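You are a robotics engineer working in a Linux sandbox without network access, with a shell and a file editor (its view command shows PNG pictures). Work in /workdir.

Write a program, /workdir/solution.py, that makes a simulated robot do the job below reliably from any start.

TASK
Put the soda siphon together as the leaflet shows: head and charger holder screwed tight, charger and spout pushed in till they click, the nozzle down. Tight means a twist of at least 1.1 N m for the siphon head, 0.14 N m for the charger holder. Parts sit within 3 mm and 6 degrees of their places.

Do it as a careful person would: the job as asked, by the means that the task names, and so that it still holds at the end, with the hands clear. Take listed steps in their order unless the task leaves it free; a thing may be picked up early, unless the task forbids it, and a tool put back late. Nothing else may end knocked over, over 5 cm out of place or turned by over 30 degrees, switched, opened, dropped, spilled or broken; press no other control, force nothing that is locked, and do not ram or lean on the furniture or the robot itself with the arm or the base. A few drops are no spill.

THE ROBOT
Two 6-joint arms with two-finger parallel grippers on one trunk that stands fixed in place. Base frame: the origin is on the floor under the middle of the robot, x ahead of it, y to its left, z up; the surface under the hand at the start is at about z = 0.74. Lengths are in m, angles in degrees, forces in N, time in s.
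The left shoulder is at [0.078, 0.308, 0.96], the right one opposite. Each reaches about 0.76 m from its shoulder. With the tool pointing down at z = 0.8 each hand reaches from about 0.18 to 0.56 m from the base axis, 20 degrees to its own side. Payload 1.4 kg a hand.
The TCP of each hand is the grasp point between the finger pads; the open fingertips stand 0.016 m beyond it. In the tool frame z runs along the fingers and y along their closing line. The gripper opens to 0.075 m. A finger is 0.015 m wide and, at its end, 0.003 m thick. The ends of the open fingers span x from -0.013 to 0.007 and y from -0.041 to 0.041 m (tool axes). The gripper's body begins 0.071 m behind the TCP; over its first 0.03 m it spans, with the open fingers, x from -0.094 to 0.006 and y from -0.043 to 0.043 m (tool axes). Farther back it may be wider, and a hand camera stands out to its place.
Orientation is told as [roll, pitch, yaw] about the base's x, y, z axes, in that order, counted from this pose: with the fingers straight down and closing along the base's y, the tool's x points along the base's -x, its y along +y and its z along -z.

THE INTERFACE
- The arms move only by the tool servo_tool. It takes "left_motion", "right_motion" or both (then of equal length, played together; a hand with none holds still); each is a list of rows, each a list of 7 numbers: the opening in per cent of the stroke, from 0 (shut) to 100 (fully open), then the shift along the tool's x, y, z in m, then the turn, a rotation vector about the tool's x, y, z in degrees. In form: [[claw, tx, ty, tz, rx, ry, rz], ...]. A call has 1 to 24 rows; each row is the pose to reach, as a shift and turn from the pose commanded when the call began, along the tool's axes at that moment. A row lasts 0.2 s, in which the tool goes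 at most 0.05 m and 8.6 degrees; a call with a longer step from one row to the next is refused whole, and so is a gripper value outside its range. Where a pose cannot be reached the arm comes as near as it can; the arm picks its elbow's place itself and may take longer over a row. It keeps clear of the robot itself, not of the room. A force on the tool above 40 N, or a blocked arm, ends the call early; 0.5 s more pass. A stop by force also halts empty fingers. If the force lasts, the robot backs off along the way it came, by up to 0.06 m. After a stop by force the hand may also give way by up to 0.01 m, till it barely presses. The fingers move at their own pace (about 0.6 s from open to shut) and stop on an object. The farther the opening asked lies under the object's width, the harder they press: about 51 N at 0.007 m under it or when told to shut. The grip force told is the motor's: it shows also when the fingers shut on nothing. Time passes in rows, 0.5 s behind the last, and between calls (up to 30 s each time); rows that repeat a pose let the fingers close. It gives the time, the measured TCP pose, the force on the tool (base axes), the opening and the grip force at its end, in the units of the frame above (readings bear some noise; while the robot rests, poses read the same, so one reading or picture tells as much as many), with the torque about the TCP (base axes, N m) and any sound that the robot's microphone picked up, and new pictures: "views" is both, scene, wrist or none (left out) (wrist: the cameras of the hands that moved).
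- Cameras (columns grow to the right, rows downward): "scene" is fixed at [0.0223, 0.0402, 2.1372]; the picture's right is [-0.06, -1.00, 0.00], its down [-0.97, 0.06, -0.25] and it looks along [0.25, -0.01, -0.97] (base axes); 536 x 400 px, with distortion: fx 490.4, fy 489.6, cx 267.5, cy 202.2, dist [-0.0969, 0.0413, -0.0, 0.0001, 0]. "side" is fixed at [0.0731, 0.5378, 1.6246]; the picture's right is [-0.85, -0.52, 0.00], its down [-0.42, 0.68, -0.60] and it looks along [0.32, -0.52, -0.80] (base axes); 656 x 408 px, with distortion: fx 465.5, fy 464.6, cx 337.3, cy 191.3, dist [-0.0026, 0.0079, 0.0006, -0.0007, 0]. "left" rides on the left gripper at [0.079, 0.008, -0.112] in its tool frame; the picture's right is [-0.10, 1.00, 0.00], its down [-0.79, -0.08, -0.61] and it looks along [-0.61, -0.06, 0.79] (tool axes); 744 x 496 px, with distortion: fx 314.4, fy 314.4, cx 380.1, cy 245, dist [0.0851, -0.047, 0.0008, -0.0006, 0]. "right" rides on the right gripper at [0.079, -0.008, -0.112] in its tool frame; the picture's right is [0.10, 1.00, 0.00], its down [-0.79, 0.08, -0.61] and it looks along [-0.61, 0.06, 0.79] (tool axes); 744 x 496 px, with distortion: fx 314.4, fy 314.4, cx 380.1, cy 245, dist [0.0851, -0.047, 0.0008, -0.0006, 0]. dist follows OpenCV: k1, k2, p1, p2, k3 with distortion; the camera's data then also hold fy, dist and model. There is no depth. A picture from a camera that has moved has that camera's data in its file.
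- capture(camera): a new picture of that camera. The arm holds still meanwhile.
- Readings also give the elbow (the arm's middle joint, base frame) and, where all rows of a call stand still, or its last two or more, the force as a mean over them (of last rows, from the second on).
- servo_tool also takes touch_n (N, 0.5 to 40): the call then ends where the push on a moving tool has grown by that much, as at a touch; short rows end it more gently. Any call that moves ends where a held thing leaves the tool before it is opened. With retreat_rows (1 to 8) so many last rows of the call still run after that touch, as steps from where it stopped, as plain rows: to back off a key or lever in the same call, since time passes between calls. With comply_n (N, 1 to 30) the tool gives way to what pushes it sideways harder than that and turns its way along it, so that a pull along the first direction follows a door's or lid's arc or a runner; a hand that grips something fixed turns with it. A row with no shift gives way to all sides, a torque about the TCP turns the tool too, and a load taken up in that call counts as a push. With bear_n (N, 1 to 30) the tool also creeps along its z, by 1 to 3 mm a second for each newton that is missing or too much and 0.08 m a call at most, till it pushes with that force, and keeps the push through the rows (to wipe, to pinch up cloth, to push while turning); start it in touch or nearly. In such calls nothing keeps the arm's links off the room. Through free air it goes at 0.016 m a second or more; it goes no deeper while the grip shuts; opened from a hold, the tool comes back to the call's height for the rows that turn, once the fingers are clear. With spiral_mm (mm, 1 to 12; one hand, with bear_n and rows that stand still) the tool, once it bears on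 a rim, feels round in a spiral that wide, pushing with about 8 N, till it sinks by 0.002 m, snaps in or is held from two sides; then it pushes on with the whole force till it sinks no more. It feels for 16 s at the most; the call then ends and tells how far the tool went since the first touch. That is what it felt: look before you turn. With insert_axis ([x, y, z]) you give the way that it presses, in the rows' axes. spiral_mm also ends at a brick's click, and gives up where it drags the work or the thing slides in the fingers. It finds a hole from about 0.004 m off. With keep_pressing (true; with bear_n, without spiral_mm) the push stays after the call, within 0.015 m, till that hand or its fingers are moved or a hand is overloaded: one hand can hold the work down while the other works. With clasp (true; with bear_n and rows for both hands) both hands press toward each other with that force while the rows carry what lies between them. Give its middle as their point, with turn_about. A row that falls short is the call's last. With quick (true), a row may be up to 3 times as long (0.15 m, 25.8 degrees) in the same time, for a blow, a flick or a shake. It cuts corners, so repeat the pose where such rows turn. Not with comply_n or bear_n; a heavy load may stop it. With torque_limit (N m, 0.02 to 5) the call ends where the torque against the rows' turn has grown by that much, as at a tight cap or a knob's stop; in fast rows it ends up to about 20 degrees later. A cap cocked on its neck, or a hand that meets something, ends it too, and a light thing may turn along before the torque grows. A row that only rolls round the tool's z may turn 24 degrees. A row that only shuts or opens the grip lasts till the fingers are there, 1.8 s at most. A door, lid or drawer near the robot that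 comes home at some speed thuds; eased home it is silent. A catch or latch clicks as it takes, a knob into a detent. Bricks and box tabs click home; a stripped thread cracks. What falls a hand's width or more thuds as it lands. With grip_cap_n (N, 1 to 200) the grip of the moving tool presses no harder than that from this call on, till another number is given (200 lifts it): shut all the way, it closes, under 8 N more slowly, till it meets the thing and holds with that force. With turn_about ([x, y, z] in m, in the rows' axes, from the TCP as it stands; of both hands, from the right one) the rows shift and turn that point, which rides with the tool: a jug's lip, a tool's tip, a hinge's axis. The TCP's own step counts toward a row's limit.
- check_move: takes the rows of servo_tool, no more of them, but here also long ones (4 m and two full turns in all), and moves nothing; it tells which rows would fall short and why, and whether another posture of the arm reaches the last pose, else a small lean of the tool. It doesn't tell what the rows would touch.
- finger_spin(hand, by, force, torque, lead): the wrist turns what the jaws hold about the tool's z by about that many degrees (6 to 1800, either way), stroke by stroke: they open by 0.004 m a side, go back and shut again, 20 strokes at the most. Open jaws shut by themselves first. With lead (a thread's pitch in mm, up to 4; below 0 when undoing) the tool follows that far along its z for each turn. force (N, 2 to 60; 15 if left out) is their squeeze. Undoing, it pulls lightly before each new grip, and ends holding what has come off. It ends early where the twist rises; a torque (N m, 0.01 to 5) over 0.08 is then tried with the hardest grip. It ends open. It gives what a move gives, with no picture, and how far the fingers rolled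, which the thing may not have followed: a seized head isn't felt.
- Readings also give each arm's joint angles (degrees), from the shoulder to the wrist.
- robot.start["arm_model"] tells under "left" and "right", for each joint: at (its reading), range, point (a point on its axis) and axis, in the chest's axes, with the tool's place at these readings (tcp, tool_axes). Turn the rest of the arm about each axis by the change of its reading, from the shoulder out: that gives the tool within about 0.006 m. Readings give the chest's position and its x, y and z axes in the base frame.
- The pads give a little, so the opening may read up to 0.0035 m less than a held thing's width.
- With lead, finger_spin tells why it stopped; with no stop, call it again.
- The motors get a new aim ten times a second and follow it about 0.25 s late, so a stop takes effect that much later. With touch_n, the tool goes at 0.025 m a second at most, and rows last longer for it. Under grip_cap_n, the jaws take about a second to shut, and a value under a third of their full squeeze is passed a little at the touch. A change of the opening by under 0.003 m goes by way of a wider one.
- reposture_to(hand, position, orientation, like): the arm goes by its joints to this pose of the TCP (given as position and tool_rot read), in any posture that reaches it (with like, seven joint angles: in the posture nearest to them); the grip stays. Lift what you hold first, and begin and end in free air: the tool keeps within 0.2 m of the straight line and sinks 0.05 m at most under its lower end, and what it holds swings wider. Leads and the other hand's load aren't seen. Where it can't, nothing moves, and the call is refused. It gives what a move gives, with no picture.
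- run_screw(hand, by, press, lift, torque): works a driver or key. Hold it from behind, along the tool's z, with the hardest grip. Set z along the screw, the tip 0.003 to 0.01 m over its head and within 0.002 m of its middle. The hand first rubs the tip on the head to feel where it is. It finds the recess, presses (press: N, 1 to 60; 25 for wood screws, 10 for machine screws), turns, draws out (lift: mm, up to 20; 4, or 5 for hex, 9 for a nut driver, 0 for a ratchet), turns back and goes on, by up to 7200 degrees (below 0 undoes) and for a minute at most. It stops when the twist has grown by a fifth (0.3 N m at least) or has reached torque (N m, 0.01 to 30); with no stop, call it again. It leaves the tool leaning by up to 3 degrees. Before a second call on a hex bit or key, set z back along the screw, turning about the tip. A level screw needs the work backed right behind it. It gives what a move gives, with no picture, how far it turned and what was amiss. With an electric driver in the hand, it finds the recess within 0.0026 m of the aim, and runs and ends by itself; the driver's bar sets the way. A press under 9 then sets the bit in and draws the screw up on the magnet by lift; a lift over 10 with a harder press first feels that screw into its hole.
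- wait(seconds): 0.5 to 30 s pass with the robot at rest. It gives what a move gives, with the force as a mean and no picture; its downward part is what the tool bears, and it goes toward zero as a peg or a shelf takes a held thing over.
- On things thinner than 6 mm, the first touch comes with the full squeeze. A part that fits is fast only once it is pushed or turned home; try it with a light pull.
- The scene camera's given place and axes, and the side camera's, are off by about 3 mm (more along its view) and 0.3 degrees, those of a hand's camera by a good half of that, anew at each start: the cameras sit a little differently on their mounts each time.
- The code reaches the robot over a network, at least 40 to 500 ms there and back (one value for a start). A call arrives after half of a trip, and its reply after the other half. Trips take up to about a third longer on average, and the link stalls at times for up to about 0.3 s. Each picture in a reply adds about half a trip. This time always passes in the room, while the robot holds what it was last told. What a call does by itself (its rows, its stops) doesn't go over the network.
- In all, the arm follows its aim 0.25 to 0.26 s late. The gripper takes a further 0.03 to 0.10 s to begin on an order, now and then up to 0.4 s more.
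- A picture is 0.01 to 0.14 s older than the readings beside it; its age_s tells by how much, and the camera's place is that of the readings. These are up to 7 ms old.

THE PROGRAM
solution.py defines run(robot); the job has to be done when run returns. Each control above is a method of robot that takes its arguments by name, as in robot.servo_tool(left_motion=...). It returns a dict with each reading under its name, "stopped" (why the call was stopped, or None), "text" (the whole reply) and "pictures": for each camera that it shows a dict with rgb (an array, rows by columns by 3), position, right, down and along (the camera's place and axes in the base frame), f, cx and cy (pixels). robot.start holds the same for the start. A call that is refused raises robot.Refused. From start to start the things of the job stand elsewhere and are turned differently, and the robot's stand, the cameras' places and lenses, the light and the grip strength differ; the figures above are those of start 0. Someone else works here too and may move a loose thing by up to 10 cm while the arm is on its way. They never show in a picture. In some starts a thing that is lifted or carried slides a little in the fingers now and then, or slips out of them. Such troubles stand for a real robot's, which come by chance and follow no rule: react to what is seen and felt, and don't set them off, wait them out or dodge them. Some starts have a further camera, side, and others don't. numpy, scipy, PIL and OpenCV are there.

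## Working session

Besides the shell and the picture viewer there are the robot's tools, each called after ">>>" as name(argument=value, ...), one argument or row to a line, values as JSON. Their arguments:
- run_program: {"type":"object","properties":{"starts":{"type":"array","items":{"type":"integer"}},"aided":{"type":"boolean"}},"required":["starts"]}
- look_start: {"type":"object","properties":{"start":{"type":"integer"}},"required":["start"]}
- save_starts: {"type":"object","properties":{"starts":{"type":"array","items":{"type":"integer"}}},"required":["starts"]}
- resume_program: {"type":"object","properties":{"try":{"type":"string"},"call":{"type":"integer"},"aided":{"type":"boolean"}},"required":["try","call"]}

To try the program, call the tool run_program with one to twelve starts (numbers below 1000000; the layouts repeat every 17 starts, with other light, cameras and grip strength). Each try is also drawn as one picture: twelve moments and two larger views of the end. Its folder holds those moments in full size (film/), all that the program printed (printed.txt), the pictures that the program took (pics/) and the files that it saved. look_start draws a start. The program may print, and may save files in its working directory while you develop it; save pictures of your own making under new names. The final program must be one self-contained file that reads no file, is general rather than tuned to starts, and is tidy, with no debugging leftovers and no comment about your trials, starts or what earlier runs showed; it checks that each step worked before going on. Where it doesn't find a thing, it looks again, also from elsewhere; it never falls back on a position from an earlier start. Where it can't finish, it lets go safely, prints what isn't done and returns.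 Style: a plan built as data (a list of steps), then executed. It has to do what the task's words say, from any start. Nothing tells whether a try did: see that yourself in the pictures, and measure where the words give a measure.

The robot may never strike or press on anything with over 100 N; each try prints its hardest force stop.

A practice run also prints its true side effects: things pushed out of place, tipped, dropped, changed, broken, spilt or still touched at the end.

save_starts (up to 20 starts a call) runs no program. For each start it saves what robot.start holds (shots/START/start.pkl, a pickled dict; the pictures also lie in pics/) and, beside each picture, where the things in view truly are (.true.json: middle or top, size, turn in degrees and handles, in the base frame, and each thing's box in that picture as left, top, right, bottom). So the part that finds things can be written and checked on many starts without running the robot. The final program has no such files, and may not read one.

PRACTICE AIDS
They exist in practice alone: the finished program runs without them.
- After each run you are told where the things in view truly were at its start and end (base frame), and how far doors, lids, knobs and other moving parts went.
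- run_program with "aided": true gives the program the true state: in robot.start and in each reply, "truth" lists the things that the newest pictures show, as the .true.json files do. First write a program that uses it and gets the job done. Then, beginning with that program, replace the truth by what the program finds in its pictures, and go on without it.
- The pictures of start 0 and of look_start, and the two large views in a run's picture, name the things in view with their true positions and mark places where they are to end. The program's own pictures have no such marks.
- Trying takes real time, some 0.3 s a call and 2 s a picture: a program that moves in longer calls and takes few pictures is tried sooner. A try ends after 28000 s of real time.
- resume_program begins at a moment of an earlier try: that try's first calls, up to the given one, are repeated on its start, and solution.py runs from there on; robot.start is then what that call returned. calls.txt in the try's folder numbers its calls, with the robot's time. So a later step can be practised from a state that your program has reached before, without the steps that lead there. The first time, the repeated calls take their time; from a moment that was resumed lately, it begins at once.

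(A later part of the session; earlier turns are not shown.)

```bash
cd /workdir && cat src/a_geom.py src/b_shapes.py
```

```text
import copy
import functools
import itertools

import cv2
import numpy as np
from numpy.lib.stride_tricks import sliding_window_view
from scipy.sparse.csgraph import dijkstra
from scipy.spatial import ConvexHull
from scipy.spatial.transform import Rotation

MM = 0.001
X, Y, Z = np.eye(3)


# ---------------------------------------------------------------- geometry

def dot(a, b):
    return np.einsum("...i,...i", a, b)


def cross(a, b):
    return a[..., [1, 2, 0]] * b[..., [2, 0, 1]] - a[..., [2, 0, 1]] * b[..., [1, 2, 0]]


def norm(v):
    return np.sqrt(dot(v, v))


def unit(v):
    v = np.asarray(v, float)
    return v / np.maximum(norm(v), 1e-12)[..., None]


def skew(v):
    return cross(np.eye(3), np.asarray(v, float)[..., None, :])


def rot_exp(w):
    angle, K = norm(w)[..., None, None], skew(unit(w))
    return np.eye(3) + np.sin(angle) * K + (1 - np.cos(angle)) * K @ K


def rot_log(R):
    return Rotation.from_matrix(R.reshape(-1, 3, 3)).as_rotvec().reshape(R.shape[:-1])


def turn(axis, degrees):
    return rot_exp(unit(axis) * np.radians(degrees)[..., None])


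def angle_about(axis, a, b):
    """The turn about the axis that brings a toward b, in radians."""
    return np.arctan2(dot(axis, cross(a, b)), dot(a, b) - dot(a, axis) * dot(b, axis))


def degrees_between(a, b):
    return np.degrees(np.arctan2(norm(cross(a, b)), dot(a, b)))


def pose(p=(0, 0, 0), R=np.eye(3)):
    T = np.zeros(np.broadcast_shapes(np.shape(p)[:-1], np.shape(R)[:-2]) + (4, 4))
    T[..., :3, :3], T[..., :3, 3], T[..., 3, 3] = R, p, 1
    return T


def origin(T):
    return T[..., :3, 3]


def axes(T):
    return T[..., :3, :3]


def rotate(R, v):
    return (R @ np.asarray(v, float)[..., None])[..., 0]


def inverse(T):
    R = np.swapaxes(axes(T), -1, -2)
    return pose(-rotate(R, origin(T)), R)


def apply(T, points):
    """Points given in the axes of T (or of each T), in the axes that T is given in."""
    points = np.asarray(points, float)
    if points.ndim == 1:
        return rotate(axes(T), points) + origin(T)
    return points @ np.swapaxes(axes(T), -1, -2) + origin(T)[..., None, :]


def shifted(T, by):
    return pose(origin(T) + by, axes(T))


def nudged(T, twist):
    """T shifted by twist[:3] and turned about its own origin by twist[3:]."""
    return pose(origin(T) + twist[..., :3], rot_exp(twist[..., 3:]) @ axes(T))


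def twist_to(A, B):
    return np.concatenate([origin(B) - origin(A), rot_log(axes(B) @ np.swapaxes(axes(A), -1, -2))], -1)


def carry(lever):
    """Maps a twist about a point to the same twist about point + lever."""
    M = np.eye(6)
    M[:3, 3:] = -skew(lever)
    return M


def both(R):
    """Turns both halves of a twist."""
    return np.kron(np.eye(2), R)


def spread(mm, degrees):
    """The covariance of a twist with these standard deviations."""
    return np.diag(np.r_[np.broadcast_to(mm, 3) * MM, np.radians(np.broadcast_to(degrees, 3))] ** 2)


def orthonormal(R):
    u, _, vt = np.linalg.svd(R)
    return u @ vt


class Lens:
    """A pinhole camera with OpenCV's distortion."""

    def __init__(self, picture):
        self.f = np.array([picture["f"], picture.get("fy", picture["f"])], float)
        self.c = np.array([picture["cx"], picture["cy"]], float)
        self.dist = np.array(picture.get("dist", np.zeros(5)), float)
        self.size = np.array(picture["rgb"].shape[1::-1])

    def pixels(self, points):
        """Pixels of points given in the camera's axes; far outside where they cannot show."""
        depth = points[..., 2]
        x, y = (points[..., i] / np.maximum(depth, 1e-6) for i in (0, 1))
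        k1, k2, p1, p2, k3 = self.dist
        r2 = x * x + y * y
        unseen = (depth < 0.01) | (r2 > 1.9)
        r2 = np.minimum(r2, 1.9)
        gain = 1 + r2 * (k1 + r2 * (k2 + r2 * k3))
        uv = np.stack([x * gain + 2 * p1 * x * y + p2 * (r2 + 2 * x * x),
                       y * gain + 2 * p2 * x * y + p1 * (r2 + 2 * y * y)], -1) * self.f + self.c
        uv[unseen] = -1000.0
        return uv

    def rays(self, uv):
        K = np.array([[self.f[0], 0, self.c[0]], [0, self.f[1], self.c[1]], [0, 0, 1]])
        xy = cv2.undistortPoints(np.asarray(uv, float).reshape(-1, 1, 2), K, self.dist)[:, 0]
        return unit(np.c_[xy, np.ones(len(xy))])

    def inside(self, uv, margin=0):
        return np.all((uv >= margin) & (uv <= self.size - 1 - margin), axis=-1)


# ---------------------------------------------------------------- shapes

def spaced(counts):
    """Spreads so many points over each of some lines: the line and the share of the way for each point."""
    counts = counts.astype(int)
    which = np.repeat(np.arange(len(counts)), counts)
    return which, (np.arange(len(which)) - (np.cumsum(counts) - counts)[which] + 0.5) / counts[which]


class Lathe:
    """A solid of revolution. The profile lists (radius, height, surface) in mm, from the bottom
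    outwards and up; each surface is that of the face which ends at its point."""

    def __init__(self, profile, origin=(0, 0, 0), axis=Z):
        self.rz = np.array([p[:2] for p in profile], float) * MM
        self.surface = np.array([SURFACES.index(p[2]) for p in profile[1:]])
        self.origin, self.axis = np.array(origin, float) * MM, unit(axis)

    def rim_points(self, count=12):
        across = unit(cross(self.axis, X if abs(self.axis[0]) < 0.9 else Y))
        a = np.linspace(0, 2 * np.pi, count, endpoint=False)
        ring = np.outer(np.cos(a), across) + np.outer(np.sin(a), cross(self.axis, across))
        return np.vstack([self.origin + z * self.axis + r * ring for r, z in self.rz])

    def filling(self):
        """Balls along the axis, each as wide as the solid is there, and points round its widest rim."""
        low, high = self.rz[:, 1].min(), self.rz[:, 1].max()
        heights = np.linspace(low, high, int((high - low) / 0.011) + 2)
        inner = np.minimum(heights - low, high - heights)
        outer = [self.rz[np.argmin(np.abs(self.rz[:, 1] - z) - self.rz[:, 0]), 0] for z in heights]
        balls = np.c_[self.origin + heights[:, None] * self.axis, np.minimum(inner, outer)]
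        rims = self.rim_points(10).reshape(-1, 10, 3)[[1, self.rz[:, 0].argmax()]].reshape(-1, 3)
        return np.vstack([balls, np.c_[rims, np.zeros(len(rims))]])

    def distance(self, points):
        """Signed distance from the surface."""
        height = (points - self.origin) @ self.axis
        rho = norm(points - self.origin - height[:, None] * self.axis)
        starts, spans = self.rz[:-1], np.diff(self.rz, axis=0)
        offset = np.c_[rho, height][:, None] - starts
        gap = norm(offset - np.clip(dot(offset, spans) / dot(spans, spans), 0, 1)[..., None] * spans).min(1)
        share = offset[..., 1] / np.where(spans[:, 1] == 0, 1e-12, spans[:, 1])
        crossings = ((share >= 0) & (share < 1) & (share * spans[:, 0] > offset[..., 0])).sum(1)
        return np.where(crossings % 2, -gap, gap)

    def cast(self, eye, rays):
        """Distance and surface of each ray's first hit."""
        e = eye - self.origin
        ez, dz = e @ self.axis, (rays @ self.axis)[:, None]
        r0, z0 = self.rz[:-1].T
        dr, dh = np.diff(self.rz, axis=0).T
        dh = np.where(np.abs(dh) < 2e-5, 2e-5, dh)
        slope = dr / dh
        b0, b1 = r0 + slope * (ez - z0), slope * dz
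        a = 1 - dz * dz - b1 * b1
        b = (rays @ e)[:, None] - ez * dz - b0 * b1
        disc = b * b - a * (e @ e - ez * ez - b0 * b0)
        root = np.sqrt(np.maximum(disc, 0))
        best = np.full(disc.shape, np.inf)
        for sign in (-1, 1):
            t = (sign * root - b) / np.where(np.abs(a) < 1e-12, 1e-12, a)
            s = (ez + t * dz - z0) / dh
            best = np.where((disc > 0) & (t > 0) & (s >= 0) & (s <= 1), np.minimum(best, t), best)
        return best.min(1), self.surface[best.argmin(1)]

    def edges(self, eye, spacing):
        """Points on the creases and on the outline as seen from the eye, with their tangents."""
        e = eye - self.origin
        height = e @ self.axis
        out = e - height * self.axis
        rho, e1 = max(norm(out), 1e-6), unit(out)
        frame = np.array([e1, cross(self.axis, e1), self.axis])
        rings = self.rz[self.rz[:, 0] > 0]
        which, share = spaced(np.maximum(12, 2 * np.pi * rings[:, 0] / spacing))
        (r, z), cos, sin = rings[which].T, np.cos(2 * np.pi * share), np.sin(2 * np.pi * share)
        points, tangents = [np.c_[r * cos, r * sin, z]], [np.c_[-sin, cos, 0 * z]]
        starts, spans = self.rz[:-1], np.diff(self.rz, axis=0)
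        facing = (starts[:, 0] + spans[:, 0] / np.where(spans[:, 1] == 0, 1e-9, spans[:, 1]) * (height - starts[:, 1])) / rho
        which, share = spaced(np.maximum(1, norm(spans) / spacing) * (np.abs(facing) < 1))
        (r, z), (dr, dz), cos = (starts[which] + share[:, None] * spans[which]).T, spans[which].T, facing[which]
        for sin in np.sqrt(1 - cos * cos) * [[-1], [1]]:
            points.append(np.c_[r * cos, r * sin, z])
            tangents.append(unit(np.c_[dr * cos, dr * sin, dz]))
        return np.vstack(points) @ frame + self.origin, np.vstack(tangents) @ frame


class Hull:
    """The convex hull of some corners, given in mm."""

    def __init__(self, corners, surface):
        self.corners = np.array(corners, float) * MM
        hull = ConvexHull(self.corners)
        self.planes, self.surface = hull.equations, SURFACES.index(surface)
        self.lines = np.array([self.corners[np.delete(hull.simplices[i], k)]
                               for i in range(len(hull.simplices)) for k, j in enumerate(hull.neighbors[i])
                               if j > i and self.planes[i, :3] @ self.planes[j, :3] < 0.999])
        self.planes = np.unique(self.planes.round(8), axis=0)

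    def rim_points(self):
        return self.corners

    def filling(self):
        return np.c_[self.corners, np.zeros(len(self.corners))]

    def distance(self, points):
        """Signed distance from the surface; a little short of it off the edges."""
        return (points @ self.planes[:, :3].T + self.planes[:, 3]).max(1)

    def cast(self, eye, rays):
        rate = rays @ self.planes[:, :3].T
        t = -(self.planes[:, :3] @ eye + self.planes[:, 3]) / np.where(np.abs(rate) < 1e-12, 1e-12, rate)
        enter = np.where(rate < 0, t, -np.inf).max(1)
        leave = np.where(rate < 0, np.inf, t).min(1)
        return np.where((enter < leave) & (enter > 0), enter, np.inf), np.full(len(rays), self.surface)

    def edges(self, eye, spacing):
        spans = self.lines[:, 1] - self.lines[:, 0]
        which, share = spaced(np.maximum(1, norm(spans) / spacing))
        return self.lines[which, 0] + share[:, None] * spans[which], unit(spans)[which]


def ball_around(points):
    centre = (points.min(0) + points.max(0)) / 2
    return np.r_[centre, norm(points - centre).max() * 1.05]


class Shape:
    """Some solids that move as one. The blanks hide what is behind them but give no edges."""

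    def __init__(self, *solids, blanks=()):
        self.solids, self.blanks = solids, tuple(blanks)
        rims = [s.rim_points() for s in self.solids + self.blanks]
        self.balls = np.array([ball_around(points) for points in rims])
        *self.centre, self.radius = ball_around(np.vstack(rims))
        self.filling = np.vstack([s.filling() for s in self.solids + self.blanks])

    def gap(self, T, centres, radii, far):
        """How far some balls are from the shape at the pose T, up to far."""
        gap = np.full(centres.shape[:-1], far)
        radii = np.broadcast_to(radii, gap.shape)
        chosen = np.nonzero(norm(centres - apply(T, self.centre)) < self.radius + far + radii)
        if len(chosen[0]):
            points = apply(inverse(T), centres[chosen])
            gap[chosen] = np.min([s.distance(points) for s in self.solids + self.blanks], 0) - radii[chosen]
        return gap

    def cast(self, T, rays):
        """Distance and surface of the first hit of rays from the origin, with the shape at the pose T."""
        eye, rays = origin(inverse(T)), rays @ axes(T)
        depth, surface = np.full(len(rays), np.inf), np.zeros(len(rays), int)
        towards = self.balls[:, :3] - eye
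        clear = dot(towards, towards) - self.balls[:, 3] ** 2
        near = (towards @ rays.T > np.sqrt(np.abs(clear))[:, None]) | (clear < 0)[:, None]
        for i in np.flatnonzero(near.any(1)):
            chosen = np.flatnonzero(near[i])
            d, s = (self.solids + self.blanks)[i].cast(eye, rays[chosen])
            nearer = d < depth[chosen]
            depth[chosen[nearer]], surface[chosen[nearer]] = d[nearer], s[nearer]
        return depth, surface

    def edges(self, eye, spacing):
        points, tangents = zip(*(s.edges(eye, spacing) for s in self.solids))
        return np.vstack(points), np.vstack(tangents)


def box(xs, ys, zs):
    return [(x, y, z) for x in xs for y in ys for z in zs]


SURFACES = ("none", "hand", "black", "black top", "red", "chrome", "white", "white top", "blue",
            "orange", "gold", "gold top", "wood", "hole", "paper")


def rod(a, b, radius, surface):
    length = norm(np.subtract(b, a))
    return Lathe([(0, 0, ""), (radius, 0, surface), (radius, length, surface), (0, length, surface)],
                 a, np.subtract(b, a))


SHAPES = {
    "foot": Shape(Lathe([(0, 0, ""), (44.9, 0, "black"), (44.9, 4.8, "black"), (35.5, 21.8, "black"),
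                         (32.5, 21.8, "black top"), (32.5, 3, "black"), (0, 3, "black top")])),
    "bottle": Shape(Lathe([(0, 0, ""), (26.5, 0, "red"), (29.8, 4, "red"), (29.8, 117, "red"), (28.4, 121.4, "red"),
                           (17.6, 142.7, "red"), (17.6, 165, "chrome"), (14.3, 165, "red"), (14.3, 140, "chrome"),
                           (0, 140, "chrome")])),
    "sleeve": Shape(Lathe([(9.2, 0, ""), (12, 0, "white"), (13.6, 4, "white"), (13.6, 50, "white"), (17.6, 50, "white"),
                           (17.6, 56, "white"), (10.7, 56, "white top"), (9.2, 54, "white top"), (9.2, 0, "white")])),
    "tube": Shape(Lathe([(0, 0, ""), (4, 0, "blue"), (4, 138.5, "blue"), (9, 144.3, "blue"), (9, 150, "blue"),
                         (14.8, 150, "blue"), (14.8, 155, "blue"), (5.3, 155, "blue"), (5.3, 169, "blue"),
                         (4, 171, "blue"), (0, 171, "blue")])),
    "gasket": Shape(Lathe([(6.2, 0, ""), (16, 0, "orange"), (16, 6.5, "orange"), (6.2, 6.5, "orange"),
                           (6.2, 0, "orange")])),
    "head": Shape(Lathe([(0, 0, ""), (24, 0, "chrome"), (24, 3, "chrome"), (24.8, 3, "black"), (24.8, 19.8, "black"),
                         (24, 19.8, "black"), (24.5, 22.7, "chrome"), (18, 32, "chrome"),
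                         (18, 51, "chrome"), (12, 57.2, "chrome"), (0, 57.2, "chrome")]),
                  Lathe([(0, 10, ""), (9.3, 10, "chrome"), (9.3, 32.3, "chrome"), (5, 32.3, "chrome"), (5, 20, "hole"),
                         (0, 20, "hole")], (0, 0, 45), -Y),
                  Lathe([(0, 27, ""), (13.1, 27, "chrome"), (13.1, 42.2, "chrome"), (10.1, 42.2, "chrome"), (10.1, 53, "gold"),
                         (8.8, 54.4, "gold top"), (6, 54.4, "gold top"), (6, 44, "gold"), (0, 44, "gold")], (52, 0, 0)),
                  rod((0, 3, 58), (0, 23, 63.8), 4.1, "black"), rod((0, 23, 63.8), (0, 41, 49), 4.1, "black"),
                  rod((0, 40.4, 51), (0, 47, 21), 4.1, "black"),
                  blanks=[Hull(box((12, 40), (-5, 5), (31, 41)), "chrome")]),
    "spout": Shape(Lathe([(0, -28, ""), (8.1, -28, "black"), (8.1, 0, "black"), (4.6, 0, "black"), (4.6, 10.2, "black"),
                          (3.7, 12, "black"), (0, 12, "black")], axis=X),
                   Lathe([(0, -27, ""), (4.6, -27, "black"), (4.6, -5, "black"), (7.3, -5, "black"), (7.3, 5, "black"),
                          (5.1, 7, "black"), (0, 7, "black")], (-35.7, 0, 0))),
    "charger": Shape(Lathe([(0, 0, ""), (4, 0, "gold"), (4, 8.7, "gold"), (8.9, 21, "gold"), (8.9, 57, "gold"),
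                            (6.9, 62.5, "gold"), (0, 65.5, "gold")])),
    "holder": Shape(Lathe([(0, 0, ""), (14.2, 0, "black"), (14.2, 34.5, "black"), (15.1, 37, "black"),
                           (15.1, 61.5, "black"), (10.9, 72, "black"), (0, 73, "black")])),
    "block": Shape(Hull(box((-75, 75), (-35, 35), (0, 40)), "wood")),
    "leaflet": Shape(blanks=[Hull(box((0, 170), (-212, 212), (0,)) + box((165,), (-212, 212), (255,)), "paper")]),
}

FINGER = ([(5.5, 0, 16), (-6, 0, 16), (5.5, 2.3, 16), (-6, 2.3, 16), (-11, 0, 8), (5, 0, -8), (5, 8.3, -8),
           (-22, 0, -8), (-22, 4, -8)],
          [(5, 0, -8), (5, 8.3, -8), (-22, 0, -8), (-22, 4, -8), (5, 24.5, -50), (5, 3, -50), (-58, 0, -50),
           (-58, 10, -50)],
          box((5, -94), (2, 25.5), (-50, -68)))


def hand_shape(side, width):
    """The gripper in its tool frame at this opening."""
    half, flip = width / 2 / MM, 1 if side == "right" else -1
    fingers = [[Hull([(x, sign * (half + y), z) for x, y, z in corners], "hand") for corners in FINGER]
               for sign in (-1, 1)]
    slide = Hull(box((4, -40), (-flip * (half + 25), flip * (36 - half)), (-59, -70)), "hand")
    body = Hull(box((2, -94), (-45, 43), (-69, -101)), "hand")
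    wrist = Lathe([(0, -170, ""), (31, -170, "hand"), (31, -90, "hand"), (0, -90, "hand")], (-44, 0, 0))
    return Shape(*fingers[0][:2], *fingers[1][:2], blanks=(fingers[0][2], fingers[1][2], slide, body, wrist))
```

```bash
cd /workdir && cat src/c_arm.py src/d_belief.py src/e_vision.py
```

```text
# ---------------------------------------------------------------- the arms' joints

SIDES = ("left", "right")
OTHER = {"left": "right", "right": "left"}
OUTWARD = {"left": 1, "right": -1}
JOINTS = [0, 1, 3, 4, 5, 6]
DOWN = np.diag([-1.0, 1.0, -1.0])
WRIST = np.array([-44, 0, -166]) * MM
HAND_WEIGHT_AT = np.array([-40, 0, -120]) * MM


def read_pose(reply, side):
    R = Rotation.from_euler("xyz", reply[side + "_tool_rot"], degrees=True).as_matrix()
    return pose(reply[side + "_position"], R @ DOWN)


class Chain:
    """An arm as its readings count it. All methods take one posture or many."""

    def __init__(self, start, side):
        model = start["arm_model"][side]
        chest = pose(start["chest position"], orthonormal(np.transpose(start["chest axes"])))
        self.side = side
        self.zero, self.limits = np.radians(model["at"])[JOINTS], np.radians(model["range"])[JOINTS]
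        self.points = apply(chest, np.array(model["point"])[JOINTS])
        self.axes = unit(np.array(model["axis"])[JOINTS]) @ axes(chest).T
        self.tool = chest @ pose(model["tcp"], orthonormal(np.transpose(model["tool_axes"])))
        self.spins = np.zeros((6, 4, 4))
        self.spins[:, :3, :3], self.spins[:, :3, 3] = skew(self.axes), cross(self.points, self.axes)

    def frames(self, q):
        """The tool's pose, and the joints' axes and points."""
        angle = (q - self.zero)[..., None, None]
        steps = np.eye(4) + np.sin(angle) * self.spins + (1 - np.cos(angle)) * (self.spins @ self.spins)
        for i in range(1, 6):
            steps[..., i, :, :] = steps[..., i - 1, :, :] @ steps[..., i, :, :]
        R = axes(steps)
        return steps[..., 5, :, :] @ self.tool, rotate(R, self.axes), rotate(R, self.points) + origin(steps)

    def jacobian(self, q):
        T, along, points = self.frames(q)
        return T, np.swapaxes(np.concatenate([cross(along, origin(T)[..., None, :] - points), along], -1), -1, -2)

    def levers(self, q):
        """The lever of the hand's weight about each joint."""
        T, along, points = self.frames(q)
        return dot(cross(apply(T, HAND_WEIGHT_AT)[..., None, :] - points, -Z), along)

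    def refine(self, q, goal, rounds=2, damping=1e-3):
        weight = np.array([1, 1, 1, 0.15, 0.15, 0.15])
        for _ in range(rounds):
            T, J = self.jacobian(q)
            Jt = np.swapaxes(J, -1, -2) * weight ** 2
            step = rotate(np.linalg.inv(Jt @ J + damping ** 2 * np.eye(6)) @ Jt, twist_to(T, goal))
            q = q + np.clip(step, -0.05, 0.05)
        return q

    def solve(self, goal):
        """The elbow-up posture for a pose of the tool, and by how many metres the arm could reach farther."""
        a, p = self.axes, self.points
        wrist0, wrist = apply(self.tool, WRIST), apply(goal, WRIST)
        swing = angle_about(a[0], wrist0 - p[0], wrist - p[0])
        back = rot_exp(-swing[..., None] * a[0])
        wrist, R = rotate(back, wrist - p[0]) + p[0], back @ axes(goal)
        pitch = angle_about(a[1], self.tool[:3, 2], R[..., 2])
        R = rot_exp(-pitch[..., None] * a[1]) @ R
        yaw = angle_about(a[4], self.tool[:3, 2], R[..., 2])
        roll = angle_about(a[5], self.tool[:3, 0], (rot_exp(-yaw[..., None] * a[4]) @ R)[..., 0])
        span = wrist - rotate(rot_exp(pitch[..., None] * a[1]), wrist0 - p[3]) - p[1]
        upper, fore = p[2] - p[1], p[3] - p[2]
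        cos = (norm(span) ** 2 - upper @ upper - fore @ fore) / (2 * norm(upper) * norm(fore))
        elbow = np.arccos(np.clip(cos, -1, 1)) - angle_about(a[1], upper, fore)
        lift = angle_about(a[1], upper + rotate(rot_exp(elbow[..., None] * a[1]), fore), span)
        q = self.zero + np.stack([swing, lift, elbow, pitch - lift - elbow, yaw, roll], -1)
        middle = self.limits.mean(1)
        q = (q - middle + np.pi) % (2 * np.pi) - np.pi + middle
        return self.refine(q, goal, 1, 0.01), norm(upper) + norm(fore) - norm(span)

    def read(self, reply):
        """The joint angles, sharpened by the finer reading of the tool's place."""
        q = np.radians(reply[self.side + "_joint angles"])[JOINTS]
        return self.refine(q, read_pose(reply, self.side), 1, 0.06)


# ---------------------------------------------------------------- what is known of the poses

TABLE = 0.74
MOUNT = pose(np.array([79.1, -8, -112]) * MM,
             orthonormal(np.array([[0.0979, 0.9952, 0], [-0.7871, 0.0772, -0.6119], [-0.609, 0.0601, 0.7909]]).T))
MOUNTS = {"right": MOUNT, "left": np.diag([1, -1, 1, 1]) @ MOUNT @ np.diag([-1, 1, 1, 1])}
BACKLASH = np.radians([-0.13, -0.04, -0.01, 0, -0.06, -0.08])
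WANDER = spread(0.8, 0.15)


class Belief:
    """One Kalman filter over the arms' errors and the poses of all things.

    Each entry has six numbers. A pose is held against its parent: the room (None), a hand or another thing.
    A hand is its arm's base, the joints with their offsets and sag, a wander that changes with the posture,
    and the tool's own offset."""

    def __init__(self, chains):
        self.chains = chains
        kinds = ("", " base", " offset", " sag", " wander", " camera")
        names = [side + kind for side in SIDES for kind in kinds] + list(SHAPES)
        self.slot = {name: slice(6 * i, 6 * i + 6) for i, name in enumerate(names)}
        self.P = np.zeros((6 * len(names),) * 2)
        self.parent, self.local, self.hands = {}, {}, {}
        self.q = {side: chains[side].zero for side in SIDES}
        self.heading = {side: np.zeros(6) for side in SIDES}
        for side in SIDES:
            self.put(side + " base", pose(chains[side].points[0], turn(Y, -0.95)), spread(8, 0.5))
            self.put(side + " offset", np.zeros(6), spread(np.radians(0.35) / MM, 3.5))
            self.put(side + " sag", np.radians([0, 1.1, 0, 4, 9, 0]), np.diag(np.radians([0, 0.8, 0.8, 3, 5, 0]) ** 2))
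            self.put(side + " wander", np.zeros(6), WANDER)
            self.put(side, pose(np.array([1.2, 0, -2]) * MM), spread(2, 0.3))
            self.put(side + " camera", MOUNTS[side], spread(1.5, 0.25), side)
        self.first_doubt = self.P.copy()

    def put(self, name, local, cov, parent=None):
        self.forget(name)
        self.parent[name], self.local[name] = parent, local
        self.P[self.slot[name], self.slot[name]] = cov

    def forget(self, name):
        self.P[self.slot[name]] = self.P[:, self.slot[name]] = 0
        self.local.pop(name, None)
        self.parent.pop(name, None)

    def things(self):
        return [name for name in SHAPES if name in self.local]

    def root(self, name):
        """The hand that carries a thing, or else the thing that stands on the table under it."""
        while name not in SIDES and self.parent[name]:
            name = self.parent[name]
        return name

    def copy(self):
        other = copy.copy(self)
        other.P, other.parent, other.local = self.P.copy(), dict(self.parent), dict(self.local)
        other.q, other.heading, other.hands = dict(self.q), dict(self.heading), dict(self.hands)
        return other

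    # -- hands

    def base(self, side):
        return self.local[side + " base"] @ pose(-self.chains[side].points[0])

    def joint_errors(self, side, q):
        offset = self.local[side + " offset"] + BACKLASH * self.heading[side]
        return offset + self.local[side + " sag"] * self.chains[side].levers(q + offset)

    def arm_at(self, side, q):
        """The true pose of the tool and the true places of the joints at these readings."""
        T, _, points = self.chains[side].frames(q + self.joint_errors(side, q))
        base = self.base(side)
        return nudged(base @ T, self.local[side + " wander"]) @ self.local[side], apply(base, points)

    def posture(self, side, goal):
        """The readings at which the tool truly has this pose, and the room left to the arm's limits in degrees."""
        chain = self.chains[side]
        flange = nudged(goal @ inverse(self.local[side]), -self.local[side + " wander"])
        bent, spare = chain.solve(inverse(self.base(side)) @ flange)
        q = bent - self.joint_errors(side, bent - self.joint_errors(side, bent))
        room = np.degrees(np.minimum(q - chain.limits[:, 0], chain.limits[:, 1] - q).min(-1))
        return q, np.minimum(room, spare / MM - 3)

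    def moved(self, side, q):
        change = q - self.q[side]
        self.heading[side] = np.where(np.abs(change) > np.radians(0.15), np.sign(change), self.heading[side])
        self.q[side] = q
        self.hands.pop(side, None)
        travel = np.degrees(norm(change * [1, 1, 1, 0.7, 0.7, 0.5]))
        keep, slot = np.exp(-travel / 80 - 0.02 * min(travel, 1)), self.slot[side + " wander"]
        self.local[side + " wander"] = self.local[side + " wander"] * keep
        self.P[slot] *= keep
        self.P[:, slot] *= keep
        self.P[slot, slot] += WANDER * (1 - keep ** 2)

    # -- poses

    def pose(self, name):
        if name is None:
            return np.eye(4)
        if name in SIDES:
            if name not in self.hands:
                self.hands[name] = self.arm_at(name, self.q[name])[0]
            return self.hands[name]
        return self.pose(self.parent[name]) @ self.local[name]

    def linear(self, name):
        """A pose in the room, and how its twist follows from the filter's entries."""
        J = np.zeros((6, len(self.P)))
        if name is None:
            return np.eye(4), J
        if name in SIDES:
            chain, q, base = self.chains[name], self.q[name], self.local[name + " base"]
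            bent = q + self.joint_errors(name, q)
            flange, by_joint = chain.jacobian(bent)
            above = nudged(self.base(name) @ flange, self.local[name + " wander"])
            J[:, self.slot[name + " base"]] = carry(origin(above) - origin(base))
            J[:, self.slot[name + " offset"]] = both(axes(base)) @ by_joint
            J[:, self.slot[name + " sag"]] = both(axes(base)) @ by_joint * chain.levers(bent)
            J[:, self.slot[name + " wander"]] = np.eye(6)
        else:
            above, J = self.linear(self.parent[name])
        T = above @ self.local[name]
        J = carry(origin(T) - origin(above)) @ J
        J[:, self.slot[name]] += both(axes(above))
        return T, J

    def relative(self, name, frame):
        """A pose in the axes of another, and how its twist in those axes follows from the entries."""
        (T, J), (F, K) = self.linear(name), self.linear(frame)
        return inverse(F) @ T, both(axes(F).T) @ (J - carry(origin(T) - origin(F)) @ K)

    def doubt(self, name, frame, point=(0, 0, 0)):
        """The covariance of a point of a thing, in the axes of another."""
        T, J = self.relative(name, frame)
        J = (carry(rotate(axes(T), point)) @ J)[:3]
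        return J @ self.P @ J.T

    def loosen(self, name, cov, point=(0, 0, 0)):
        """The thing may have moved about this point of it; cov is given in its parent's axes."""
        M = np.eye(6) if self.local[name].ndim == 1 else carry(-rotate(axes(self.local[name]), point))
        self.P[self.slot[name], self.slot[name]] += M @ cov @ M.T

    def attach(self, name, parent):
        """From now on the thing moves with this parent."""
        local, J = self.relative(name, parent)
        M = np.eye(len(self.P))
        M[self.slot[name]] = J
        self.P = M @ self.P @ M.T
        self.parent[name], self.local[name] = parent, local

    def update(self, J, information, pull):
        """Takes in a measurement with the cost (J x)' information (J x) / 2 - pull' (J x)."""
        PJ = self.P @ J.T
        gain = PJ @ np.linalg.inv(np.eye(len(J)) + information @ J @ PJ)
        step = gain @ pull
        self.P = self.P - gain @ information @ PJ.T
        self.P, self.hands = (self.P + self.P.T) / 2, {}
        for name, local in self.local.items():
            own = step[self.slot[name]]
            self.local[name] = local + own if local.ndim == 1 else nudged(local, own)

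    def tie(self, name, frame, point, at, rows, mm, axis=None, degrees=1.0):
        """A point of the thing lies at the given place of the frame along the frame's axes named by rows;
        axis = (direction in the thing, direction in the frame) makes these two agree as well."""
        T, J = self.relative(name, frame)
        J = carry(rotate(axes(T), point)) @ J
        information, error = np.zeros((6, 6)), np.r_[np.asarray(at) - apply(T, point), 0, 0, 0]
        information[rows, rows] = (mm * MM) ** -2
        if axis is not None:
            now, wanted = rotate(axes(T), axis[0]), unit(axis[1])
            error[3:] = unit(cross(now, wanted)) * np.radians(degrees_between(now, wanted))
            information[3:, 3:] = (np.eye(3) - np.outer(wanted, wanted)) / np.radians(degrees) ** 2
        self.update(J, information, information @ error)


# ---------------------------------------------------------------- seeing

def ramp(x, zero, one):
    return np.clip((x - zero) / (one - zero), 0, 1)


# How well a colour suits a surface, from its brightness v and its green and blue shares g and b; the table is 1.
COLOURS = {
    "black": lambda v, g, b: ramp(v, 0.7, 0.42) * ramp(b, 0.55, 0.75) * ramp(b, 1.6, 1.3),
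    "red": lambda v, g, b: ramp(g, 0.78, 0.58) * ramp(b - g, -0.16, -0.08),
    "orange": lambda v, g, b: ramp(g, 0.74, 0.62) * ramp(b - g, -0.08, -0.16) * ramp(v, 0.4, 0.7),
    "gold": lambda v, g, b: ramp(g, 0.58, 0.68) * ramp(b - g, -0.2, -0.38),
    "wood": lambda v, g, b: ramp(g, 0.58, 0.68) * ramp(b - g, -0.07, -0.16) * ramp(b - g, -0.48, -0.36),
    "blue": lambda v, g, b: ramp(b, 1.25, 1.7),
    "paper": lambda v, g, b: ramp(v, 0.95, 1.3) * ramp(b, 0.65, 0.8) * ramp(b, 1.4, 1.2),
    "white top": lambda v, g, b: ramp(v, 0.75, 1.1) * ramp(b, 0.65, 0.8) * ramp(b, 1.4, 1.2) * ramp(
        v / (cv2.morphologyEx(v, cv2.MORPH_OPEN, np.ones((27, 27))) + 0.01), 1.04, 1.22),
    "white": lambda v, g, b: ramp(v, 0.2, 0.4) * ramp(b, 0.65, 0.8) * ramp(b, 1.4, 1.2),
}
LOOKS_LIKE = {"hand": "black", "black top": "black", "hole": "black", "gold top": "gold"}
PALETTE = [LOOKS_LIKE.get(s, s) for s in SURFACES]
NONE, HAND = SURFACES.index("none"), SURFACES.index("hand")


def sample(image, uv):
    """Bilinear samples at an array of pixels with three dimensions."""
    uv = uv.astype(np.float32)
    return cv2.remap(image, uv[..., 0], uv[..., 1], cv2.INTER_LINEAR, borderMode=cv2.BORDER_REPLICATE)


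def windows(image, uv, reach):
    """The square patches around some pixels."""
    uv = np.round(uv).astype(int)
    low = uv.min(0)
    crop = cv2.warpAffine(image, np.c_[np.eye(2), reach - low], (uv.max(0) - low + 2 * reach + 1).tolist(),
                          flags=cv2.INTER_NEAREST)
    return sliding_window_view(crop, (2 * reach + 1,) * 2)[uv[:, 1] - low[1], uv[:, 0] - low[0]]


class View:
    """A hand camera's picture, with its colours told against the table's."""

    def __init__(self, side, picture, grey):
        self.side, self.camera, self.lens = side, side + " camera", Lens(picture)
        self.image = picture["rgb"].astype(np.float32) / np.float32(grey)
        self.maps = {}

    def colour(self, name):
        if "shares" not in self.maps:
            red, green, blue = cv2.split(cv2.GaussianBlur(self.image, (0, 0), 0.7))
            self.maps["shares"] = (np.maximum(np.maximum(red, green), blue), (green + 0.05) / (red + 0.05),
                                   (blue + 0.05) / (red + 0.05))
        if name not in self.maps:
            self.maps[name] = COLOURS[name](*self.maps["shares"])
        return self.maps[name]

    def edges(self):
        """Each pixel's edge strength times the cosine and the sine of twice its direction."""
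        if "edges" not in self.maps:
            tone = cv2.GaussianBlur(np.sqrt(self.image + 0.05), (0, 0), 0.8)
            gx, gy = cv2.Sobel(tone, -1, 1, 0, scale=0.125), cv2.Sobel(tone, -1, 0, 1, scale=0.125)
            xx, yy, xy = (cv2.transform(a * b, np.ones((1, 3))) for a, b in ((gx, gx), (gy, gy), (gx, gy)))
            size = np.sqrt(xx + yy) + 1e-6
            gain = 1 / (size * (size + 0.025))
            self.maps["edges"] = ((xx - yy) * gain, 2 * xy * gain)
        return self.maps["edges"]

    def suits(self, outline, fetch):
        """How well the colours on both sides suit each point of an outline; fetch(map, points, side) reads a map."""
        result = None
        for a, b in set(zip(outline.inner, outline.outer)):
            chosen, weight = np.flatnonzero((outline.inner == a) & (outline.outer == b)), np.float32(1)
            for own, far, side in ((PALETTE[a], PALETTE[b], -1), (PALETTE[b], PALETTE[a], 1)):
                if own in COLOURS:
                    weight = weight * (0.2 + 0.8 * fetch(self.colour(own), chosen, side))
                elif own == "none" and far in COLOURS and far != "white":
                    weight = weight * (1 - 0.7 * fetch(self.colour(far), chosen, side))
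            if np.ndim(weight):
                result = np.ones((len(outline.uv),) + weight.shape[1:], np.float32) if result is None else result
                result[chosen] = weight
        return 1 if result is None else result


def scenery(belief, widths, camera, without=()):
    """All known shapes with their poses in a camera's axes."""
    back = inverse(belief.pose(camera))
    shapes = {name: SHAPES[name] for name in belief.things()}
    shapes.update({side: hand_shape(side, round(widths[side], 4)) for side in SIDES})
    return {name: (shape, back @ belief.pose(name)) for name, shape in shapes.items() if name not in without}


def cast(scene, rays):
    """Distance, surface and the number in the scene of what each ray from the camera meets first."""
    depth, surface, number = np.full(len(rays), np.inf), np.zeros(len(rays), int), np.full(len(rays), -1)
    for i, (shape, T) in enumerate(scene):
        d, s = shape.cast(T, rays)
        nearer = d < depth
        depth[nearer], surface[nearer], number[nearer] = d[nearer], s[nearer], i
    return depth, surface, number


class Outline:
    """The visible edges of a shape whose pose T is given in the camera's axes."""

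    def __init__(self, shape, T, lens, others, count=150):
        self.lens, self.points, self.share = lens, np.zeros((0, 3)), 0.0
        distance = max(norm(apply(T, shape.centre)), 0.06)
        spacing = max(2.5 * distance / lens.f[0], shape.radius / 25)
        points, tangents = shape.edges(origin(inverse(T)), spacing)
        seen, along = apply(T, points), tangents @ axes(T).T
        across = cross(unit(seen), along)
        keep = lens.inside(lens.pixels(seen), 4) & (norm(across) > 0.1)
        if not keep.any():
            return
        points, tangents, seen, across = points[keep], tangents[keep], seen[keep], unit(across[keep])
        aside = across * 0.25 * distance / lens.f[0]
        rays = unit(np.vstack([seen - aside, seen + aside]))
        depth, surface = (a.reshape(2, -1) for a in shape.cast(T, rays))
        own = (depth.max(0) > norm(seen) - MM) & (surface[0] != surface[1])
        points, tangents, seen, across = points[own], tangents[own], seen[own], across[own]
        depth, surface = depth[:, own], surface[:, own]
        wide = aside[own] * 6
        near, behind, _ = (a.reshape(2, -1) for a in cast(others, unit(np.vstack([seen - wide, seen + wide]))))
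        surface = np.where((near < depth - MM) & (surface == NONE), behind, surface)
        looks = np.array(PALETTE)[surface]
        clear = (near.min(0) > norm(seen) - 3 * MM) & ~((looks[0] == looks[1]) & (behind == HAND).any(0))
        self.share = clear.sum() / max(len(clear), 1) * keep.mean()
        self.length = clear.sum() * spacing * lens.f[0] / distance
        chosen = np.flatnonzero(clear)
        chosen = chosen[np.unique(np.linspace(0, len(chosen) - 1, min(count, len(chosen))).round().astype(int))]
        self.points, self.tangents = points[chosen], tangents[chosen]
        self.inner, self.outer = surface[:, chosen]
        self.across = across[chosen] @ axes(T)
        self.place(T)

    def place(self, T):
        """Projects the same points for another pose: pixels, normals, and pixels per twist."""
        seen = apply(T, self.points)
        self.uv = self.lens.pixels(seen)
        by_shift = np.swapaxes(self.lens.pixels(seen[:, None] + 1e-5 * np.eye(3)) - self.uv[:, None], 1, 2) / 1e-5
        tangent = unit(rotate(by_shift, self.tangents @ axes(T).T))
        normal = tangent[:, ::-1] * [-1, 1]
        self.normal = normal * np.where(dot(normal, rotate(by_shift, self.across @ axes(T).T)) < 0, -1, 1)[:, None]
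        self.by_twist = np.concatenate([by_shift, -by_shift @ skew(seen - origin(T))], -1)
        self.normal_by_twist = np.einsum("ni,nij->nj", self.normal, self.by_twist)


class Match:
    """A shape fitted to a picture. The pose is prior + root @ z, so z counts standard deviations."""

    def __init__(self, view, shape, prior, cov, others):
        self.view, self.shape, self.prior, self.others = view, shape, prior, others
        values, vectors = np.linalg.eigh(cov + spread(0.3, 0.2))
        self.root = vectors * np.sqrt(values)
        self.z, self.support, self.outline = np.zeros(6), 0.0, None

    def pose(self):
        return nudged(self.prior, self.root @ self.z)

    def draw(self):
        self.outline = Outline(self.shape, self.pose(), self.view.lens, self.others)
        return len(self.outline.points) >= 12 and self.view.lens.inside(self.outline.uv).all()

    def blur(self):
        """How many pixels the prior leaves open."""
        return np.sqrt((norm(self.outline.by_twist @ self.root) ** 2).mean(0).max())

    def scan(self, reach, bends=True):
        """Tries all shifts within reach for a few changes of size and tilt, and keeps the best."""
        line, view = self.outline, self.view
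        field = line.by_twist @ self.root
        mean = field.mean(0)
        still = np.linalg.svd(mean)[2][2:].T
        _, sizes, ways = np.linalg.svd(line.normal_by_twist @ self.root @ still, full_matrices=False)
        steps = np.minimum(2.0 * sizes[:3] / np.sqrt(len(field)) / 1.3, [5, 2, 1] if bends else 0).astype(int)
        trials = np.array(list(itertools.product(*(np.arange(-n, n + 1) * 2.2 / (n + 0.3) for n in steps))))
        trials = trials[norm(trials) < 2.9] @ ways[:3] @ still.T
        offsets = np.clip(np.round(np.einsum("nij,tj->tni", field, trials)), -25, 25).astype(int)
        slack = np.abs(offsets).max()
        angle = 2 * np.arctan2(line.normal[:, 1], line.normal[:, 0]).astype(np.float32)[:, None, None]
        cos, sin = (windows(m, line.uv, reach + slack) for m in view.edges())
        response = np.maximum(cos * np.cos(angle) + sin * np.sin(angle), 0) * view.suits(
            line, lambda m, i, side: windows(m, line.uv[i] + 2 * side * line.normal[i], reach + slack))
        response = cv2.dilate(response.reshape(-1, response.shape[2]), np.ones((3, 3))).reshape(response.shape)
        patches = sliding_window_view(response, (2 * reach + 1,) * 2, axis=(1, 2))
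        shifts = np.stack(np.meshgrid(*[np.arange(-reach, reach + 1)] * 2), -1) @ np.linalg.pinv(mean).T
        best = -np.inf
        for trial, offset in zip(trials, offsets + slack):
            fit = cv2.blur(patches[np.arange(len(offset)), offset[:, 1], offset[:, 0]].mean(0), (2, 2), anchor=(0, 0))
            score = fit - dot(self.z + trial + shifts, self.z + trial + shifts) / 150
            if score.max() > best:
                best, at = score.max(), np.unravel_index(score.argmax(), score.shape)
                z, self.support = self.z + trial + shifts[at], fit[at]
        self.z = z

    def probe(self, reach):
        """The distance along each normal to the likeliest edge, and how good that edge is."""
        line, view = self.outline, self.view
        s = np.arange(-reach - 1.25, reach + 1.3, 0.5)
        path = line.uv[:, None] + s[:, None] * line.normal[:, None]
        beside = (line.normal[:, ::-1] * [-1, 1])[:, None]
        profile = sum(sample(view.image, path + k * beside) for k in (-1, 0, 1)) / 3
        step = norm(profile[:, 3:] - profile[:, :-3])
        s, path = (s[3:] + s[:-3]) / 2, (path[:, 3:] + path[:, :-3]) / 2
        angle = 2 * np.arctan2(line.normal[:, 1], line.normal[:, 0])[:, None]
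        cos, sin = (sample(m, path) for m in view.edges())
        good = np.maximum(cos * np.cos(angle) + sin * np.sin(angle), 0) * view.suits(
            line, lambda m, i, side: sample(m, path[i] + 2 * side * line.normal[i, None]))
        peak = (step[:, 1:-1] >= step[:, 2:]) & (step[:, 1:-1] > step[:, :-2])
        score = peak * good[:, 1:-1] * np.sqrt(step[:, 1:-1]) * np.exp(-0.5 * (s[1:-1] / (0.8 * reach)) ** 2)
        rows, i = np.arange(len(score)), score.argmax(1) + 1
        a, b, c = step[rows, i - 1], step[rows, i], step[rows, i + 1]
        found = score.max(1) > 0
        return np.where(found, s[i] + 0.25 * (a - c) / np.minimum(a - 2 * b + c, -1e-6), 0), found * good[rows, i]

    def settle(self, reach):
        """One round of robust least squares on the edges near the outline."""
        self.outline.place(self.pose())
        gap, good = self.probe(reach)
        J = self.outline.normal_by_twist
        A, start = J @ self.root, self.z
        trust = good * min(1.0, self.outline.length / 6 / len(gap)) / max(0.5, reach / 3) ** 2
        for _ in range(5):
            miss = gap - A @ (self.z - start)
            weight = trust / (1 + (miss / (reach / 3)) ** 2)
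            self.z = np.linalg.solve(A.T @ (weight[:, None] * A) + np.eye(6), A.T @ (weight * (gap + A @ start)))
        self.support = float(np.mean(good * ramp(np.abs(gap - A @ (self.z - start)), 1.6, 0.6)))
        self.information, self.pull = J.T @ (weight[:, None] * J), J.T @ (weight * (gap + A @ start))

    def find(self, guess=None, reach=70):
        """Looks near the guess, or as far around the prior as that leaves open. False if the shape is out of view."""
        if guess is not None:
            self.z = np.linalg.solve(self.root, twist_to(self.prior, guess))
        if not self.draw():
            return False
        if self.blur() > 1.2:
            self.scan(int(min(3.5 * self.blur() + 2, reach)))
        return True

    def polish(self):
        for reaches in ((4, 3), (2, 1.5, 1.5)):
            if not self.draw():
                self.support = 0.0
                return
            for reach in reaches:
                self.settle(reach)

    def evidence(self):
        """The fit as information, no surer than shapes and lenses allow."""
        T = self.pose()
        middle = apply(T, self.outline.points.mean(0))
        floor = spread(0.12 + 0.7 * norm(middle), 0.3)
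        floor[:3, :3] += np.outer(middle, middle) * 0.005 ** 2
        M = carry(origin(T) - middle)
        soften = np.linalg.inv(np.eye(6) + self.information @ M @ floor @ M.T)
        return soften @ self.information, soften @ self.pull
```

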